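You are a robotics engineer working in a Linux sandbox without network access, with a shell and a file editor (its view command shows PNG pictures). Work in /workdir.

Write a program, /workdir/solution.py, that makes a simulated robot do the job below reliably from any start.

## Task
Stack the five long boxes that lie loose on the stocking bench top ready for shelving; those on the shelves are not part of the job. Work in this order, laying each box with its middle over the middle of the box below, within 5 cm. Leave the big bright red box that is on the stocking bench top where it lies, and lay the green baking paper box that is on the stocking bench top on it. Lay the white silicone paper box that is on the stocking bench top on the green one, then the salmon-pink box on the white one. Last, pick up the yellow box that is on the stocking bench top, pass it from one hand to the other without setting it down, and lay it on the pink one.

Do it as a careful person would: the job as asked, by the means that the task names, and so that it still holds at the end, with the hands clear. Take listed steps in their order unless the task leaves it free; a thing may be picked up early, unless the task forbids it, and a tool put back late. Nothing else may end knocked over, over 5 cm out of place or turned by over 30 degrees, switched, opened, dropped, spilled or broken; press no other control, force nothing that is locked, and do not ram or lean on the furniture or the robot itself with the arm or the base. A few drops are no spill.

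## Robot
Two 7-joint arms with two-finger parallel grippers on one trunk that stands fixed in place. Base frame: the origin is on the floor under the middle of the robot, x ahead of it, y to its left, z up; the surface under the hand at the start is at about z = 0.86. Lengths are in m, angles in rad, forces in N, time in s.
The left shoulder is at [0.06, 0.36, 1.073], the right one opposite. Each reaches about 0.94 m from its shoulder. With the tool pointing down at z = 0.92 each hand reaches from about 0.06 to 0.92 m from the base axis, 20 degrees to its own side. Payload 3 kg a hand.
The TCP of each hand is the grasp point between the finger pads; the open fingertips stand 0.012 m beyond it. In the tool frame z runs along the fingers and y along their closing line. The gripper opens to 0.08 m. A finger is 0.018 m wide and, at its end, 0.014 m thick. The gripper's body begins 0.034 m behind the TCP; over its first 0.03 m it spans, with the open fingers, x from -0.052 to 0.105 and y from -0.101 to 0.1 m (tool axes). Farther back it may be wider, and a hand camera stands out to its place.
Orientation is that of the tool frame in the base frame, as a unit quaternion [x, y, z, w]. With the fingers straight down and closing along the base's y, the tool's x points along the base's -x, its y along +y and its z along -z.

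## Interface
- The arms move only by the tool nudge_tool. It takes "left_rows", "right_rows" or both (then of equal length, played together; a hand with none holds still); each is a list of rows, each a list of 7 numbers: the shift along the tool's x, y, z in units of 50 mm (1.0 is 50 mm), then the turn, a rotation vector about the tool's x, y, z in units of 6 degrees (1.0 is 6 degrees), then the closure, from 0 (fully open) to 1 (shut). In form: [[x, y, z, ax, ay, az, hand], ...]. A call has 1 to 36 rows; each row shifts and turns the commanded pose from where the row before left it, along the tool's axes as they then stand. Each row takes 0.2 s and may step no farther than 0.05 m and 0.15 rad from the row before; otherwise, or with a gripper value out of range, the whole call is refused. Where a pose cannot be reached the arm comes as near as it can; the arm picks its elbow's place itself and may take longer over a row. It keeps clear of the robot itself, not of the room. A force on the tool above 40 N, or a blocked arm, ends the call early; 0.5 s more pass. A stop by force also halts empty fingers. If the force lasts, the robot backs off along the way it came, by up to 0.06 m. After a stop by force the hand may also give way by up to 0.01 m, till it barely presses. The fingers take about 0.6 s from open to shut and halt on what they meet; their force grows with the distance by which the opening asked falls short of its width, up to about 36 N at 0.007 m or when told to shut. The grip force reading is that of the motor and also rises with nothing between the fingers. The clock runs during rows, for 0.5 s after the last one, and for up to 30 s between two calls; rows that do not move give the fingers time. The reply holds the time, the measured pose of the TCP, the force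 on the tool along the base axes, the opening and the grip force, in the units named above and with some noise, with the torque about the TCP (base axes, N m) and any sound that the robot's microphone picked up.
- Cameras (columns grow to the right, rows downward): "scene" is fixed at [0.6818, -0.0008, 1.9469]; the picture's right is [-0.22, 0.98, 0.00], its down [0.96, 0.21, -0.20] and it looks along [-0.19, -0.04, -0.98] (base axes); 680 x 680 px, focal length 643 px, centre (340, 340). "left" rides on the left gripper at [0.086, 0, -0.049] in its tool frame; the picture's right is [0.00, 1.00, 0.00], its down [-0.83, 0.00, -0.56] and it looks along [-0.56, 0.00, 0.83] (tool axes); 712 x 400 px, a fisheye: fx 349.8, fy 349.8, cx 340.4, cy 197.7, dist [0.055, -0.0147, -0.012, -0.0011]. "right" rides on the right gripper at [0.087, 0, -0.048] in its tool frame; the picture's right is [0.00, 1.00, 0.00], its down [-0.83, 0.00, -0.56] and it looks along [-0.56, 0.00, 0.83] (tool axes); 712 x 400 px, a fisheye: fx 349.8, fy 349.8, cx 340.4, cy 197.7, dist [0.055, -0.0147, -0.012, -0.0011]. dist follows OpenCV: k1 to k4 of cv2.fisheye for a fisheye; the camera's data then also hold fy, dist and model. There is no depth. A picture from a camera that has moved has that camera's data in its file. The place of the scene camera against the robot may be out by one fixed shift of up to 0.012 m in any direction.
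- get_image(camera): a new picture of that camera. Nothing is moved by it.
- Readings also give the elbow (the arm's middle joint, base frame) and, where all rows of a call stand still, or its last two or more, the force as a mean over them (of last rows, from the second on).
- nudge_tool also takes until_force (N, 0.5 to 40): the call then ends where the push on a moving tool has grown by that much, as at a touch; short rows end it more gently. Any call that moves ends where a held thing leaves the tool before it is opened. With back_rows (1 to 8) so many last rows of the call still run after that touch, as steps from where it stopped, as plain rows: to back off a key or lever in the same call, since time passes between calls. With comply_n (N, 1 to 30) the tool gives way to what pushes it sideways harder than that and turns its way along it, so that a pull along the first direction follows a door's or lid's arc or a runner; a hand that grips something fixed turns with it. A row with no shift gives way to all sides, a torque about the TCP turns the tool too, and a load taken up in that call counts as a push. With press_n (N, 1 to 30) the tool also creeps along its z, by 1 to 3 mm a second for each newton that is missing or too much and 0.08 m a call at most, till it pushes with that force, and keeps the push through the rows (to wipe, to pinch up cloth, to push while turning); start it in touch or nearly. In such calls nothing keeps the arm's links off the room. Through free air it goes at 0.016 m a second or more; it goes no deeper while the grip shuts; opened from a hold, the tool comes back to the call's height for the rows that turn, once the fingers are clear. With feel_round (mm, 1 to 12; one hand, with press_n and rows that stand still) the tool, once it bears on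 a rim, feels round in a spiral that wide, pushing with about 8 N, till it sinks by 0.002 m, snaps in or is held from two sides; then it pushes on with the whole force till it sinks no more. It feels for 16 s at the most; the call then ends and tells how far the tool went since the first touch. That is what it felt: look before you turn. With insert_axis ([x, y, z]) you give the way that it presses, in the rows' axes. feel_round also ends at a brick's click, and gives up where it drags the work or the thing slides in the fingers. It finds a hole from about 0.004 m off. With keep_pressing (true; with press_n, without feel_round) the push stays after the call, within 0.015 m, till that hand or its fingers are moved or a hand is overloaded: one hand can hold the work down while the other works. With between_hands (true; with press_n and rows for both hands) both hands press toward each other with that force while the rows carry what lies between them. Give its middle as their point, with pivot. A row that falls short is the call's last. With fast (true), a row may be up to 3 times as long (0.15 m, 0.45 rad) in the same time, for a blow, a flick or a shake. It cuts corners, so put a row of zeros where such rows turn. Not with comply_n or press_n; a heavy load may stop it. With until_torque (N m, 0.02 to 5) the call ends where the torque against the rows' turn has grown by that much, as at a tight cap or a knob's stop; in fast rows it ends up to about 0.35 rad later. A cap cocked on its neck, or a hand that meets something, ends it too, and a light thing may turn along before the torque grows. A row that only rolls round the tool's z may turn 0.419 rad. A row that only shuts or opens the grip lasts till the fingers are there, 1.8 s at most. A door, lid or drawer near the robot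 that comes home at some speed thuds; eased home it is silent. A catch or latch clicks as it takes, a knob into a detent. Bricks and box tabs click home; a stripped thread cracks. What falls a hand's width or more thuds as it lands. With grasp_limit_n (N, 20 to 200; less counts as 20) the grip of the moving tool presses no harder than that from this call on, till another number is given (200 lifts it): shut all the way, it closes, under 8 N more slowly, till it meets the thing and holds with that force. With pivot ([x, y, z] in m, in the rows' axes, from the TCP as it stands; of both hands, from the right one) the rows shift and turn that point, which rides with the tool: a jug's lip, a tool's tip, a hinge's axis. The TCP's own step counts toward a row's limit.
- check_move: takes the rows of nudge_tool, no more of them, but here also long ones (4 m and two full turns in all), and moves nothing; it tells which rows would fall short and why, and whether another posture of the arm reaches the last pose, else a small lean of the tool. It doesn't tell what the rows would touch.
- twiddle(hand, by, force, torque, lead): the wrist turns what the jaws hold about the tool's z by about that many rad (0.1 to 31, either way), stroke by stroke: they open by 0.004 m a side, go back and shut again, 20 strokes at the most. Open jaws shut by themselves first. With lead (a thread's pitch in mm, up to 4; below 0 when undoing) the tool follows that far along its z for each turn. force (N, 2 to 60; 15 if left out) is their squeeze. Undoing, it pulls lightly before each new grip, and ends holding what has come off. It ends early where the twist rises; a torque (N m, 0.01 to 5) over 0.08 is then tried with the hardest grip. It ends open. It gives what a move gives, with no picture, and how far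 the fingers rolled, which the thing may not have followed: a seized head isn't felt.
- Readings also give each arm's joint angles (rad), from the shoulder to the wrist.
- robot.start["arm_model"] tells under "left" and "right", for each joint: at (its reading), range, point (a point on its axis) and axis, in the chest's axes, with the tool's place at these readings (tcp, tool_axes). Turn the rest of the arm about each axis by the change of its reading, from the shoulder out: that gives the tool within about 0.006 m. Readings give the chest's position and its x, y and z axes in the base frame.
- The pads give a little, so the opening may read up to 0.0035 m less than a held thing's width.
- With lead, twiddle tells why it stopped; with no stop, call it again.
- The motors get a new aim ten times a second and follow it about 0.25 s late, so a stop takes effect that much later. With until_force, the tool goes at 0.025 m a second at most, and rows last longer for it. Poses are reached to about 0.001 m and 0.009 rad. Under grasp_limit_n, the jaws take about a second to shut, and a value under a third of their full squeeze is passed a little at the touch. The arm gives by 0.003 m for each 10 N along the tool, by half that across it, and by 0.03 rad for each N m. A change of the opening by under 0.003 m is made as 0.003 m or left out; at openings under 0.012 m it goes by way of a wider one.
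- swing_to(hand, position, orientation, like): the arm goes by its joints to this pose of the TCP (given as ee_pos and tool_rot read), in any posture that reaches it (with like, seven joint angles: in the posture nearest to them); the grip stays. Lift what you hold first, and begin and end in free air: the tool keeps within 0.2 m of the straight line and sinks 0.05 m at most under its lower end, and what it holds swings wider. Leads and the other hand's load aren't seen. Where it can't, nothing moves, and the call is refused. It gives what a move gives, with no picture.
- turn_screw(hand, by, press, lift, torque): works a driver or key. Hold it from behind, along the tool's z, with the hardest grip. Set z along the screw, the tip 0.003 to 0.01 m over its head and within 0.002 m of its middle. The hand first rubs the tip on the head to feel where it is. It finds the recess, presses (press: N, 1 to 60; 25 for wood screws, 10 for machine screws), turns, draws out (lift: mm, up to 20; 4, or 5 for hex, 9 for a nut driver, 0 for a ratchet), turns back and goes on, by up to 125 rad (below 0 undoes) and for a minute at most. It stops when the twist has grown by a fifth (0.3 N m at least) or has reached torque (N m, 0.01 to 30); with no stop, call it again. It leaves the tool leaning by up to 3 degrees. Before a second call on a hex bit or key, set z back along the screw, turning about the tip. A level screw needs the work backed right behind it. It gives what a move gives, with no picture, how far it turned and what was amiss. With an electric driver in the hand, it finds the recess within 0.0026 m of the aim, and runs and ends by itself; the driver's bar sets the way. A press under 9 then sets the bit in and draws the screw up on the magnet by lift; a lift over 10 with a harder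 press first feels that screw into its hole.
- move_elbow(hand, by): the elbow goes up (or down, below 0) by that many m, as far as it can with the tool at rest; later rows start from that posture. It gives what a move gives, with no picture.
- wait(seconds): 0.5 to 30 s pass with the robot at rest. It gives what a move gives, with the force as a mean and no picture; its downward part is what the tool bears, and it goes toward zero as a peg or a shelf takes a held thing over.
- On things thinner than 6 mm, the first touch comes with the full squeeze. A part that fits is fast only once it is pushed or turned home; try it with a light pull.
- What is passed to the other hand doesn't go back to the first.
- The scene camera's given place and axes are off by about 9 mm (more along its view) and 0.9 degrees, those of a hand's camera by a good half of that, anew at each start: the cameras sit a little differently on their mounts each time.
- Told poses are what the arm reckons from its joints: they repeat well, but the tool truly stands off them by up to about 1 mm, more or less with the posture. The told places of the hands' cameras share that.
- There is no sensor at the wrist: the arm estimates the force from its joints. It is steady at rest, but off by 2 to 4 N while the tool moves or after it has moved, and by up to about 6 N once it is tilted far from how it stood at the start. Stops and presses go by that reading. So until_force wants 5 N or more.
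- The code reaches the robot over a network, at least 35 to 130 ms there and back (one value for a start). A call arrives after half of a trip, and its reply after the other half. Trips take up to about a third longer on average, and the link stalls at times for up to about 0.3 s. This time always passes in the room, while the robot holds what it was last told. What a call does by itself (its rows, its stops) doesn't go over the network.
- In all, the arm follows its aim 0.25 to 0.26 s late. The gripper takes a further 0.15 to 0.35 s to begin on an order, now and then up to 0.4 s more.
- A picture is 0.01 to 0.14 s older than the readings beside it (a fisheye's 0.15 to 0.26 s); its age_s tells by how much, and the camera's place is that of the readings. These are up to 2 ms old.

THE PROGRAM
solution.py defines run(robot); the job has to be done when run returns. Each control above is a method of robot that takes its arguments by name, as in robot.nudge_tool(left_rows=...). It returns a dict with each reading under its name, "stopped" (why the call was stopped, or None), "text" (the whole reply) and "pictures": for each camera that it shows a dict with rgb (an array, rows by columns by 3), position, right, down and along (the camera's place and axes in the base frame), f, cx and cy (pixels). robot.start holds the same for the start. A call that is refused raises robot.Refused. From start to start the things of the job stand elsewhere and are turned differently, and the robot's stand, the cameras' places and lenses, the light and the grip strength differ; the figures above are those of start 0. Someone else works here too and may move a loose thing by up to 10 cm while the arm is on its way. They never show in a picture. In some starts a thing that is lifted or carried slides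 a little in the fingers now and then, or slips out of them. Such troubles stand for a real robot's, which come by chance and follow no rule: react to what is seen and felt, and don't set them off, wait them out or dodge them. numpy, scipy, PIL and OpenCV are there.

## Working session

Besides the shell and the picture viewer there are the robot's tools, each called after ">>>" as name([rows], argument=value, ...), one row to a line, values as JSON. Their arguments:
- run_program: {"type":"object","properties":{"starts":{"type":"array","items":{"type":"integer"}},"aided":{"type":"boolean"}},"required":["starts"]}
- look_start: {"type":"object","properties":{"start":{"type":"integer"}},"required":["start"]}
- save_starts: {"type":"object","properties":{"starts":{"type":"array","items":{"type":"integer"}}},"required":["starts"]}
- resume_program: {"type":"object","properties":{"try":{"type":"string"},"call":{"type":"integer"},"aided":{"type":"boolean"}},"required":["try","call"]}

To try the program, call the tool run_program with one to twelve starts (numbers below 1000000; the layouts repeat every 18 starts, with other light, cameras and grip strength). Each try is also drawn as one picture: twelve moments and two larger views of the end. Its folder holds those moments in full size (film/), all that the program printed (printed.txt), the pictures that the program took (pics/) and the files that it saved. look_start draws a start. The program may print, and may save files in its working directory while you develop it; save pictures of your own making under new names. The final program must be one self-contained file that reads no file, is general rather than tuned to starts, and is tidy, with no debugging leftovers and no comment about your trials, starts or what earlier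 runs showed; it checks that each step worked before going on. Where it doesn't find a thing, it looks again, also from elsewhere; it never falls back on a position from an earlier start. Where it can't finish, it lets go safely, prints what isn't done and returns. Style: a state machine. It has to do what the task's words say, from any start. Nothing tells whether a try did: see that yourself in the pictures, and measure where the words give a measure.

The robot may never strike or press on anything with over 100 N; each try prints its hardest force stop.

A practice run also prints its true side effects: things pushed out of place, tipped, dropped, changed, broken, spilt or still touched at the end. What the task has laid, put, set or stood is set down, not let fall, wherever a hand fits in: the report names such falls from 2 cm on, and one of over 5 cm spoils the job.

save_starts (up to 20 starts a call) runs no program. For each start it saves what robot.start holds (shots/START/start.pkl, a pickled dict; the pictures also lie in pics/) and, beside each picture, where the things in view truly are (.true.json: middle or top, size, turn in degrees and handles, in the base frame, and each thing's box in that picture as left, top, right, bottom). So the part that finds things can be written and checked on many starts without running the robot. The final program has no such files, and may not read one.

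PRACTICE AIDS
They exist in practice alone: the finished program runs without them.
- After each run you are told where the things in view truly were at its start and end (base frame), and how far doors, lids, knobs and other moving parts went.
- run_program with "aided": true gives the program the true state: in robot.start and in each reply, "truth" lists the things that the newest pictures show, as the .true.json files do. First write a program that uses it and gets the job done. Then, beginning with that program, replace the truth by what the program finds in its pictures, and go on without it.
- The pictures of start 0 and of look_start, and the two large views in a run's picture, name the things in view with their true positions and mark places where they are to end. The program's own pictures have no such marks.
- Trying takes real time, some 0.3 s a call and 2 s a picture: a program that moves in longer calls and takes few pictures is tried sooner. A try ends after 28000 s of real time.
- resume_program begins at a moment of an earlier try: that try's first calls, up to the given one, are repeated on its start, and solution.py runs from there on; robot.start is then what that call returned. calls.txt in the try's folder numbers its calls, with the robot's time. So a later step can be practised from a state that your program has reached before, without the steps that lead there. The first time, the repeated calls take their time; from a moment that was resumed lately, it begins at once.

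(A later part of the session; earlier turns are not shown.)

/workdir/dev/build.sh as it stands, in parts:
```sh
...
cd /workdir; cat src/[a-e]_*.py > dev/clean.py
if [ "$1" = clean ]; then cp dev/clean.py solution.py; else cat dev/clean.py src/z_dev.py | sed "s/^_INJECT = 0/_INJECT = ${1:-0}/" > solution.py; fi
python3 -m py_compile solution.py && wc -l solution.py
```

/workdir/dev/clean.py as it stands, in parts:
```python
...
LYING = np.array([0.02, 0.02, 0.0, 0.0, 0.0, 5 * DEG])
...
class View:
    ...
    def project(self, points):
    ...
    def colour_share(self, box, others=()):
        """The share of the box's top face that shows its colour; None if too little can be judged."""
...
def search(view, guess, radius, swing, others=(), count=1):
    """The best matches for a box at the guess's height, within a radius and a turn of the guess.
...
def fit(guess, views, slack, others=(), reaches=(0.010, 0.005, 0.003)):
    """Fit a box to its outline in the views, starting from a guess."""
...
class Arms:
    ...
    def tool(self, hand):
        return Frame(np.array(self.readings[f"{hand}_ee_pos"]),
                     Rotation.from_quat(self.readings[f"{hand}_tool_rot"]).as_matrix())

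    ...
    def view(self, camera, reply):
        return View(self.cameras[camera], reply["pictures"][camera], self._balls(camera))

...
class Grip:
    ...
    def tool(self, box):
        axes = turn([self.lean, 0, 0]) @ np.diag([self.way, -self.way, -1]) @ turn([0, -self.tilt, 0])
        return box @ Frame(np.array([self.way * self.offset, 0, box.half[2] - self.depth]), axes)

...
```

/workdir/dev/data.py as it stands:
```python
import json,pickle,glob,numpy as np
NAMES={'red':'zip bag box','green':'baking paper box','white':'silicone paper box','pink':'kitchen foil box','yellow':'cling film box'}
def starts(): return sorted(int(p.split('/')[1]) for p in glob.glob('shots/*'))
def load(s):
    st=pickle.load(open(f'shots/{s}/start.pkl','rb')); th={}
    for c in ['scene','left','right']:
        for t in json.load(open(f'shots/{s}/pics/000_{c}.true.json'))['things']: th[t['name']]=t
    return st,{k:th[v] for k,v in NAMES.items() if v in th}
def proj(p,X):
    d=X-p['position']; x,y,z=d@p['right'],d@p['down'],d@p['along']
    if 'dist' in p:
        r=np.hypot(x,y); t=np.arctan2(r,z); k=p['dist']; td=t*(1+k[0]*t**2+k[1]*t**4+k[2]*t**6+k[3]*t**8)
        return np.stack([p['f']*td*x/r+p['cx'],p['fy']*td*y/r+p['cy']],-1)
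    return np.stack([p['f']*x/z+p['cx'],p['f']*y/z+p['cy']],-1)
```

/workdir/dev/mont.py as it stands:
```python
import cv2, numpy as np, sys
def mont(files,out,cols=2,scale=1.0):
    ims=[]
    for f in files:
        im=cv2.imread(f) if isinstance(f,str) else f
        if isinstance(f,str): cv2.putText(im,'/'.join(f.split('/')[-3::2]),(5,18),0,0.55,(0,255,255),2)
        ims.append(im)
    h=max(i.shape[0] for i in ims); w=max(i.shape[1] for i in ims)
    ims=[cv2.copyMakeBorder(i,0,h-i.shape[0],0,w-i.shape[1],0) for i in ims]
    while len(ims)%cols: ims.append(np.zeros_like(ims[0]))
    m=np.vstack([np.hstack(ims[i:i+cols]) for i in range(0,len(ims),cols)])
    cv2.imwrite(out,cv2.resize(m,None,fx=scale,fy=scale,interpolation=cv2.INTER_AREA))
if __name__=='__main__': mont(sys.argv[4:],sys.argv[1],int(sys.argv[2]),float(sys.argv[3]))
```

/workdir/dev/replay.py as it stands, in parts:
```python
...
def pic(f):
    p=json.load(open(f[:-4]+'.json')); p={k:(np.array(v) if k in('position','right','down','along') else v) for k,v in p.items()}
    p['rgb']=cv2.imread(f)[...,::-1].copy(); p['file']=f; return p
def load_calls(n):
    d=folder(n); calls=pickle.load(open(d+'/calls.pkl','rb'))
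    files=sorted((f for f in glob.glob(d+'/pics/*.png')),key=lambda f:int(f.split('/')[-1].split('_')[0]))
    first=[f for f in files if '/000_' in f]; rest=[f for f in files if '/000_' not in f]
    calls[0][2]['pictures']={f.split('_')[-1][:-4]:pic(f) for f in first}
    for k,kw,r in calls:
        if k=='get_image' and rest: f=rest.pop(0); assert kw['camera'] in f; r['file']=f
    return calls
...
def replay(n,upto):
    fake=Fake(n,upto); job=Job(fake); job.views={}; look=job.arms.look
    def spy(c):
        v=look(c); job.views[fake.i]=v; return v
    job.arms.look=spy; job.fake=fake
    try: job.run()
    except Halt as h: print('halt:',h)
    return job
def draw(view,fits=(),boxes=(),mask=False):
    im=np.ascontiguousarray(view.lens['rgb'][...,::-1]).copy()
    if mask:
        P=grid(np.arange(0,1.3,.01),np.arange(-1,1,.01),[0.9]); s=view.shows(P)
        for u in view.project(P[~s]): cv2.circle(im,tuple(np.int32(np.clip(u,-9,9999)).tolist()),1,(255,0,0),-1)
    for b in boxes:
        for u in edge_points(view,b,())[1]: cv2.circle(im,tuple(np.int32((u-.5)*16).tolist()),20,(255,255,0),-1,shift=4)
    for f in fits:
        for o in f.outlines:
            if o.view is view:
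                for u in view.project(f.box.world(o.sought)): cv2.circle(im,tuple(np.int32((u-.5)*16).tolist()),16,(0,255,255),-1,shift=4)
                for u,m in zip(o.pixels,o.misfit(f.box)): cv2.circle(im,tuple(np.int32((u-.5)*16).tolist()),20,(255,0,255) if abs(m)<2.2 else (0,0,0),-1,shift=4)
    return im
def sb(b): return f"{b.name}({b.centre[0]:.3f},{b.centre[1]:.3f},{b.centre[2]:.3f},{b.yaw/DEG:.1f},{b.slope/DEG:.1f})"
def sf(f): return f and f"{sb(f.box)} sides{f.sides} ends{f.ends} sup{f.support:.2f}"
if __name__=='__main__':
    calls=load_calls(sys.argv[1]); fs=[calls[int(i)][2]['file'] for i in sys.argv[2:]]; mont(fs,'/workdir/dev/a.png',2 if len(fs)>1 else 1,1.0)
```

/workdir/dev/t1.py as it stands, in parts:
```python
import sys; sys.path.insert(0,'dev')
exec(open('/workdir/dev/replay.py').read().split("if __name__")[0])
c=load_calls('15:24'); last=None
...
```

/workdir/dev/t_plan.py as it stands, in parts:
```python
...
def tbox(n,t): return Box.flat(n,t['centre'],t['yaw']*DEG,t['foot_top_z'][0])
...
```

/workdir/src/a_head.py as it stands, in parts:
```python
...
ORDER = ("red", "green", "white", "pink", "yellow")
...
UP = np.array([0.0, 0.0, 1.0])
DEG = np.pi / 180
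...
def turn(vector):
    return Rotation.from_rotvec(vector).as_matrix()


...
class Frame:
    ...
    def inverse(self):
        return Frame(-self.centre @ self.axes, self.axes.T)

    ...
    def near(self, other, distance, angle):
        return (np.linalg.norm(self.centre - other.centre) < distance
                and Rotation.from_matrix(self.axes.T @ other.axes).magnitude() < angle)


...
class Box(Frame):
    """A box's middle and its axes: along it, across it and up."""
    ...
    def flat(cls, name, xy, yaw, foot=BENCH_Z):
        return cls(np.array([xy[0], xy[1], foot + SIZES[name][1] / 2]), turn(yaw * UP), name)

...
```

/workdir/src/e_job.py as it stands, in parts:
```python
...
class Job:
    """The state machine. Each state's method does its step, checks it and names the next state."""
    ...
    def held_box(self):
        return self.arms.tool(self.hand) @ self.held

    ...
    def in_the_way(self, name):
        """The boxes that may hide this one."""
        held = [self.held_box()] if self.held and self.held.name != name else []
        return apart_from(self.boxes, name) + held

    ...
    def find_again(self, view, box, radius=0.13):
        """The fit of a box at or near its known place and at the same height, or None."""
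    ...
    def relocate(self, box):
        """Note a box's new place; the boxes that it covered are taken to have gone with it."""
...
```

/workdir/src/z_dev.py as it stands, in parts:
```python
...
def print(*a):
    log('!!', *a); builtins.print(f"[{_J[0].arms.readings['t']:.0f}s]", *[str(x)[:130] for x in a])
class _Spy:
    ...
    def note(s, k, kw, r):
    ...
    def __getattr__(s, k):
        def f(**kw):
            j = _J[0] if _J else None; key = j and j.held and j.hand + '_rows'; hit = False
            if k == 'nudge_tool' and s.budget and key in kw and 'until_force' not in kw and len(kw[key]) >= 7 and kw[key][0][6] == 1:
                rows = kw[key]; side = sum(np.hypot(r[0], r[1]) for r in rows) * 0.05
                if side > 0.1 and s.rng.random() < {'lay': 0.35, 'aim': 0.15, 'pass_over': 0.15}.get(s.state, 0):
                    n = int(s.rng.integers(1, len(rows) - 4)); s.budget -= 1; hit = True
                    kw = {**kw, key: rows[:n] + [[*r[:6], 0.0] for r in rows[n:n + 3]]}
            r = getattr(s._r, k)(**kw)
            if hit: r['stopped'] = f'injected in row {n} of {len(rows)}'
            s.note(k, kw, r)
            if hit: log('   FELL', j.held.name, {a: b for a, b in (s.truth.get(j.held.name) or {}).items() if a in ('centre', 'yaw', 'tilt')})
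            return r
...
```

```bash
cd /workdir; cat > /tmp/a.py <<'E'
exec(open('/workdir/dev/replay.py').read().split("if __name__")[0])
ims=[]
for upto,keys in ((56,(56,)),(59,(59,58)),(61,(61,)),(205,(205,)),(209,(208,))):
    job=replay('27:27',upto)
    for i in keys:
        v=job.views[i]; im=draw(v,(),[job.held_box()]+([job.boxes['pink']] if i>200 else []))
        print(i,sb(job.held_box()),[sb(b) for b in job.boxes.values()])
        if im.shape[0]==680:
            u=v.project(job.held_box().centre).astype(int); im=im[max(0,u[1]-110):,max(0,u[0]-170):][:200,:356]
        ims.append(cv2.resize(im,(712,400)))
cv2.imwrite('dev/a.png',np.vstack([np.hstack(ims[k:k+2]) for k in (0,2,4)]))
E
python3 /tmp/a.py
```

```text
halt: limit
56 pink(0.756,0.081,0.918,-90.2,5.0) ['red(0.551,-0.309,0.891,85.9,0.0)', 'yellow(0.503,0.145,0.885,-81.7,0.0)', 'green(0.550,-0.308,0.951,85.8,0.0)', 'white(0.550,-0.307,1.005,-94.0,0.0)']
halt: limit
59 pink(0.709,-0.318,1.098,-94.1,0.1) ['red(0.551,-0.309,0.891,85.9,0.0)', 'yellow(0.503,0.145,0.885,-81.7,0.0)', 'green(0.550,-0.308,0.951,85.8,0.0)', 'white(0.550,-0.307,1.005,-94.0,0.0)']
58 pink(0.709,-0.318,1.098,-94.1,0.1) ['red(0.551,-0.309,0.891,85.9,0.0)', 'yellow(0.503,0.145,0.885,-81.7,0.0)', 'green(0.550,-0.308,0.951,85.8,0.0)', 'white(0.550,-0.307,1.005,-94.0,0.0)']
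halt: limit
61 pink(0.550,-0.307,1.098,-94.1,0.1) ['red(0.551,-0.309,0.891,85.9,0.0)', 'yellow(0.503,0.145,0.885,-81.7,0.0)', 'green(0.550,-0.308,0.951,85.8,0.0)', 'white(0.550,-0.307,1.005,-94.0,0.0)']
Setback in lay: the pink box did not come to rest where it should
halt: mismatch at 92: nudge_tool nudge_toolTraceback (most recent call last):
  File "/tmp/a.py", line 6, in <module>
    v=job.views[i]; im=draw(v,(),[job.held_box()]+([job.boxes['pink']] if i>200 else []))
      ~~~~~~~~~^^^
KeyError: 205
```

View /workdir/dev/a.png

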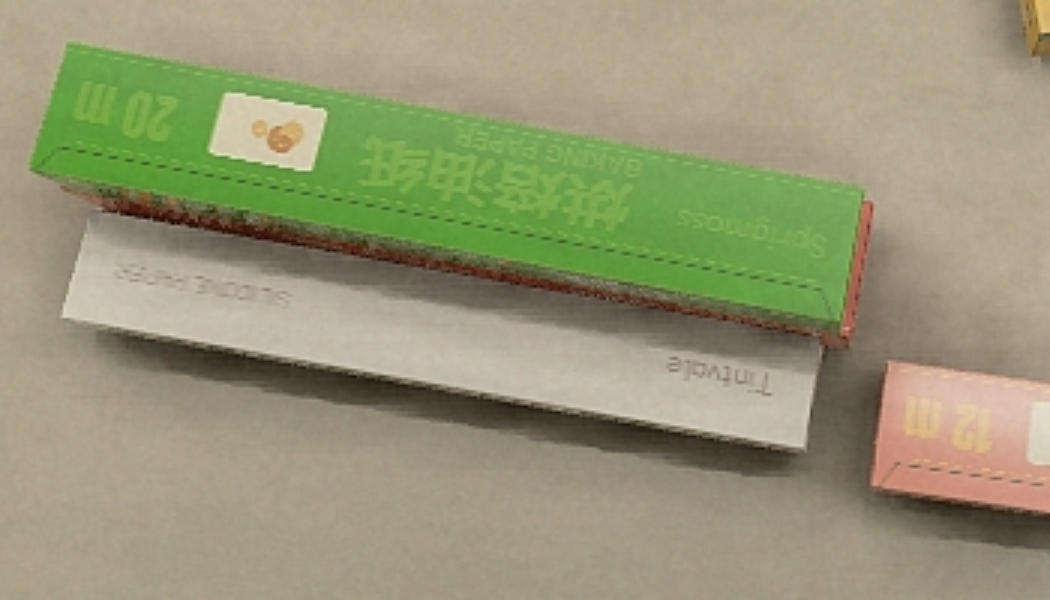

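```bash
cd /workdir; python3 - <<'E'
s=open('dev/replay.py').read()
s=s.replace('def draw(view','''def tbox(calls,i,n):
    for k,kw,r in calls[i::-1]:
        for t in r.get('truth') or []:
            if t['name']==NAMES[n]: return Box(np.array(t['centre']),turn(t['yaw']*DEG*UP),n),t['tilt']
def job_at(calls,i,like=None):
    """The job as it stood when call i (a picture) was made, and that view."""
    job=Job(type('R',(),{'start':calls[0][2]})); r=calls[i][2]
    job.arms.readings=next(c[2] for c in calls[i::-1] if 't' in c[2]); st=r.get('state')
    if st:
        job.boxes={n:Box(c,a,n) for n,(c,a) in st['boxes'].items()}; job.hand=st['hand']; job.held=st['held'] and Box(*st['held'])
        for n,(e,b) in st['cams'].items(): job.arms.cameras[n].error=e; job.arms.cameras[n].bench=b
    elif like: job.arms.cameras=like.arms.cameras
    cam=calls[i][1]['camera']
    return job,job.arms.view(cam,{'pictures':{cam:pic(r['file'])}})
def draw(view''')
open('dev/replay.py','w').write(s)
s=open('src/z_dev.py').read()
s=s.replace("""            s.note(k, kw, r)
""","""            if k == 'get_image' and j: r['state'] = dict(at=s.state, hand=j.hand, held=j.held and (j.held.centre, j.held.axes, j.held.name), boxes={n: (b.centre, b.axes) for n, b in j.boxes.items()}, cams={n: (c.error.copy(), c.bench) for n, c in j.arms.cameras.items()})
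            s.note(k, kw, r)
""")
open('src/z_dev.py','w').write(s)
E
cat > /tmp/a.py <<'E'
exec(open('/workdir/dev/replay.py').read().split("if __name__")[0])
ims=[]; calls=load_calls('27:27')
def add(v,boxes):
    im=draw(v,(),boxes)
    if im.shape[0]==680:
        u=v.project(boxes[0].centre).astype(int); im=im[max(0,u[1]-110):,max(0,u[0]-170):][:200,:356]
    ims.append(cv2.resize(im,(712,400)))
for upto,keys in ((56,(56,)),(59,(59,58)),(61,(61,))):
    job=replay('27:27',upto)
    for i in keys: add(job.views[i],[job.held_box()])
for i in (205,208):
    j,v=job_at(calls,i,job); j.boxes={n:tbox(calls,i,n)[0] for n in ORDER[:4]}; j.hand='right'; j.held=j.arms.tool('right').inverse()@tbox(calls,i,'yellow')[0]
    if i==208: j.relocate(Box.flat('pink',(0.523,-0.243),-94*DEG,1.03))
    b=j.boxes['pink']; o=j.in_the_way('pink')
    print(i,sf(fit(b,[v],LYING,o)),[(sb(m),s) for m,s in search(v,b,0.13,45*DEG,o)],sf(j.find_again(v,b)),v.colour_share(b,o))
    f=j.find_again(v,b); add(v,[j.held_box()]+([f.box] if f else []))
cv2.imwrite('dev/a.png',np.vstack([np.hstack(ims[k:k+2]) for k in (0,2,4)]))
E
python3 /tmp/a.py
```

```text
halt: limit
halt: limit
halt: limit
205 pink(0.550,-0.309,1.057,-93.9,0.0) sides0 ends5 sup1.00 [('pink(0.515,-0.236,1.057,-94.0,0.0)', 0.2333846092224121)] pink(0.523,-0.243,1.057,-94.1,0.0) sides38 ends14 sup0.87 None
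208 pink(0.523,-0.245,1.058,-93.7,0.0) sides36 ends12 sup0.65 [('pink(0.555,-0.291,1.058,-94.0,0.0)', 0.6769697666168213)] None 0.50650436
```

View /workdir/dev/a.png

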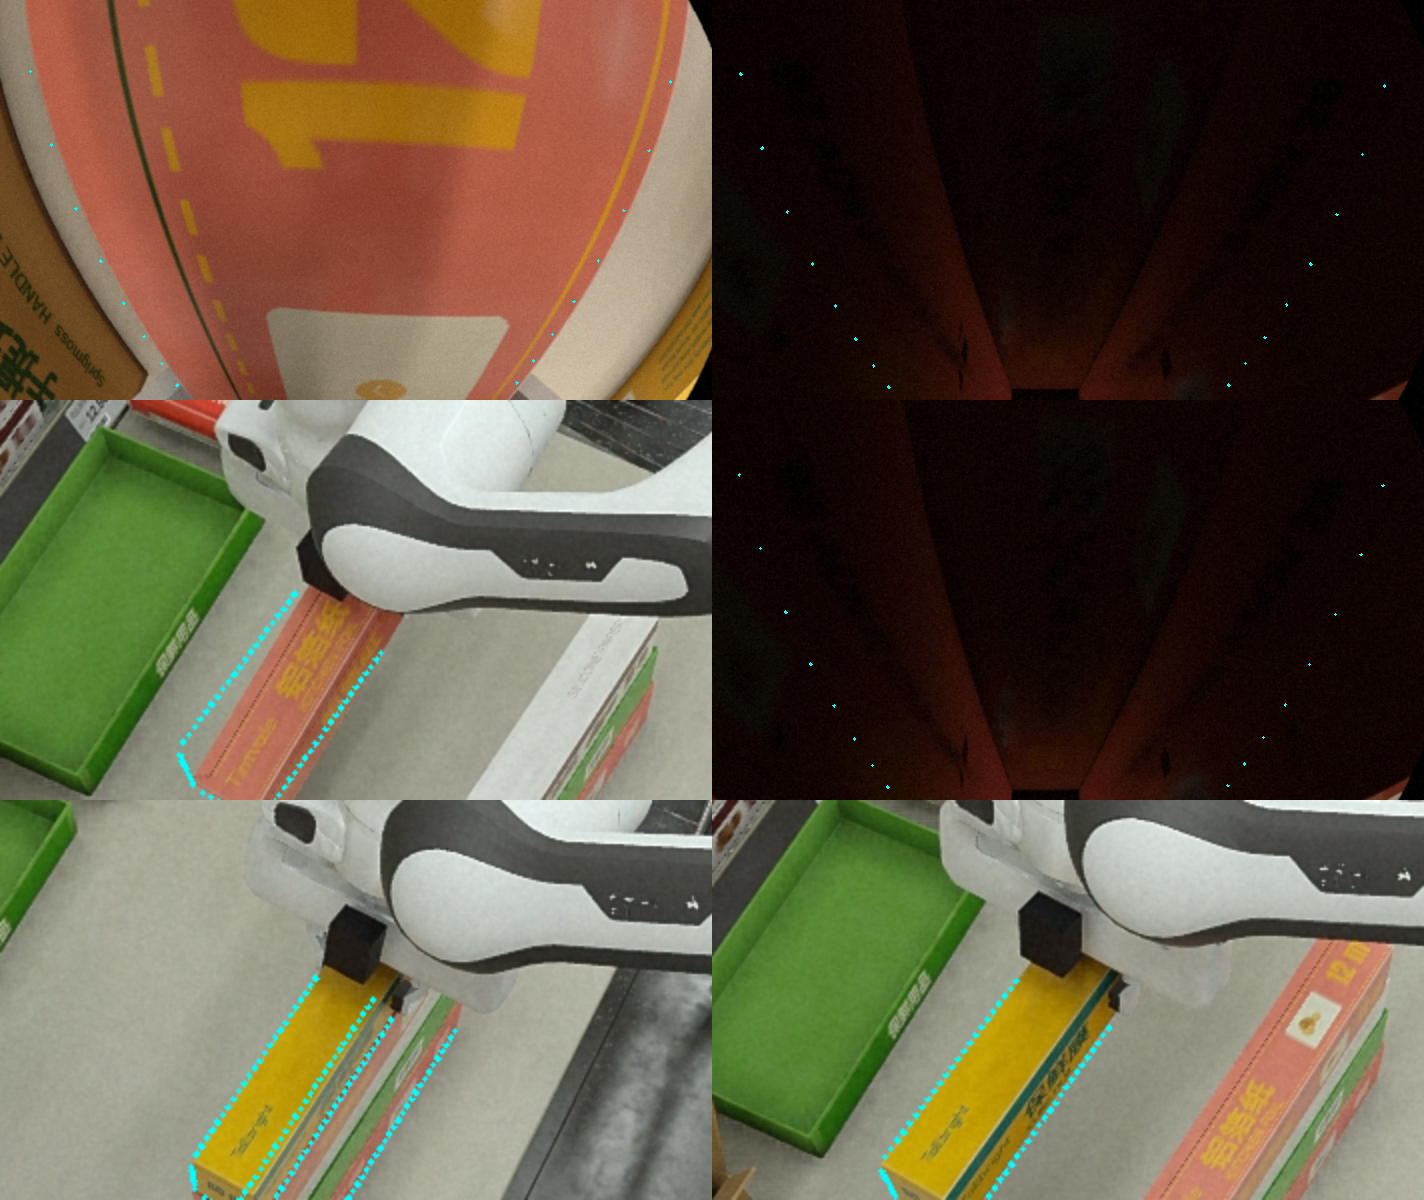

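```bash
cd /workdir; cat > dev/t_moved.py <<'E'
import pickle,glob,sys,numpy as np
n=0
for d in sorted((d for r in sys.argv[1:] for d in glob.glob(f'runs/{int(r):03d}_*')),key=lambda d:(d[5:8],int(d.split('start')[1]))):
    try: calls=pickle.load(open(d+'/calls.pkl','rb'))
    except Exception: continue
    last={}; near=set(); n+=1; out=[]; R=calls[0][2]
    for i,(k,kw,r) in enumerate(calls):
        if 't' in r: R=r
        T=r.get('truth') or []; names=[t['name'] for t in T]
        for t in T:
            nm=t['name']
            if names.count(nm)>1 or 'roll' in nm or 'centre' not in t: continue
            c=np.array(t['centre'])
            if nm in last and nm not in near and np.linalg.norm(c-last[nm])>0.006: out.append((i,nm,last[nm].tolist(),c.tolist()))
            last[nm]=c
        for nm,c in last.items():
            if 'box' in nm and any(np.linalg.norm(np.subtract(R[h+'_ee_pos'],c))<0.07 for h in('left','right')): near.add(nm)
    if out: print(d[5:],out[:4])
print(n,'tries')
E
python3 dev/t_moved.py 4 7 8 9 10 11 12 13 14 15 27 | cut -c1-330
```

```text
010_start4 [(85, 'front carton flap', [0.844, 0.055, 1.007], [0.85, 0.055, 1.012])]
027_start29 [(58, 'delivery note', [0.608, 0.47, 0.86], [0.598, 0.468, 0.86])]
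027_start32 [(56, 'delivery note', [0.76, 0.32, 0.86], [0.767, 0.321, 0.86])]
45 tries
```

```bash
cd /workdir; cat > /tmp/a.py <<'E'
exec(open('/workdir/dev/replay.py').read().split("if __name__")[0])
ims=[]; calls=load_calls('27:27'); job=replay('27:27',61)
def add(v,fits,c):
    im=draw(v,fits); u=v.project(c).astype(int); im=im[max(0,u[1]-130):,max(0,u[0]-230):][:260,:460]
    ims.append(cv2.resize(im,(920,520)))
for i in (205,208):
    j,v=job_at(calls,i,job); j.boxes={n:tbox(calls,i,n)[0] for n in ORDER[:4]}; j.hand='right'; j.held=j.arms.tool('right').inverse()@tbox(calls,i,'yellow')[0]
    red=j.boxes['red']; true=j.boxes['pink']; print('red old',sf(fit(red,[v],LYING,j.in_the_way('red'))),'pink true',sf(fit(true,[v],LYING,j.in_the_way('pink'))))
    if i==205: f0=j.find_again(v,true); print('share',v.colour_share(f0.box,j.in_the_way('pink')))
    j.relocate(Box.flat('pink',(0.523,-0.243),-94*DEG,1.03))
    print('red new',sf(fit(j.boxes['red'],[v],LYING,j.in_the_way('red'))))
    b=j.boxes['pink']; o=j.in_the_way('pink'); m,s=search(v,b,0.13,45*DEG,o)[0]; f=fit(m,[v],LYING,o); print(sb(m),s,sf(f))
    add(v,[f],true.centre)
cv2.imwrite('dev/a.png',np.vstack(ims))
E
python3 /tmp/a.py
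```

```text
halt: limit
red old red(0.553,-0.310,0.891,-94.2,0.0) sides46 ends15 sup0.95 pink true pink(0.550,-0.309,1.057,-93.9,0.0) sides0 ends5 sup1.00
share 0.272885
red new red(0.525,-0.245,0.892,-94.0,0.0) sides0 ends0 sup0.00
pink(0.515,-0.235,1.058,-94.0,0.0) 0.24906134605407715 pink(0.515,-0.235,1.058,-93.9,0.0) sides0 ends7 sup0.78
red old red(0.553,-0.310,0.891,-94.2,0.0) sides46 ends22 sup0.96 pink true pink(0.551,-0.309,1.057,-93.9,0.0) sides32 ends7 sup1.00
red new red(0.525,-0.245,0.892,-94.0,0.0) sides0 ends0 sup0.00
pink(0.555,-0.291,1.058,-94.0,0.0) 0.6769697666168213 pink(0.553,-0.282,1.058,-93.9,0.0) sides33 ends3 sup0.56
```

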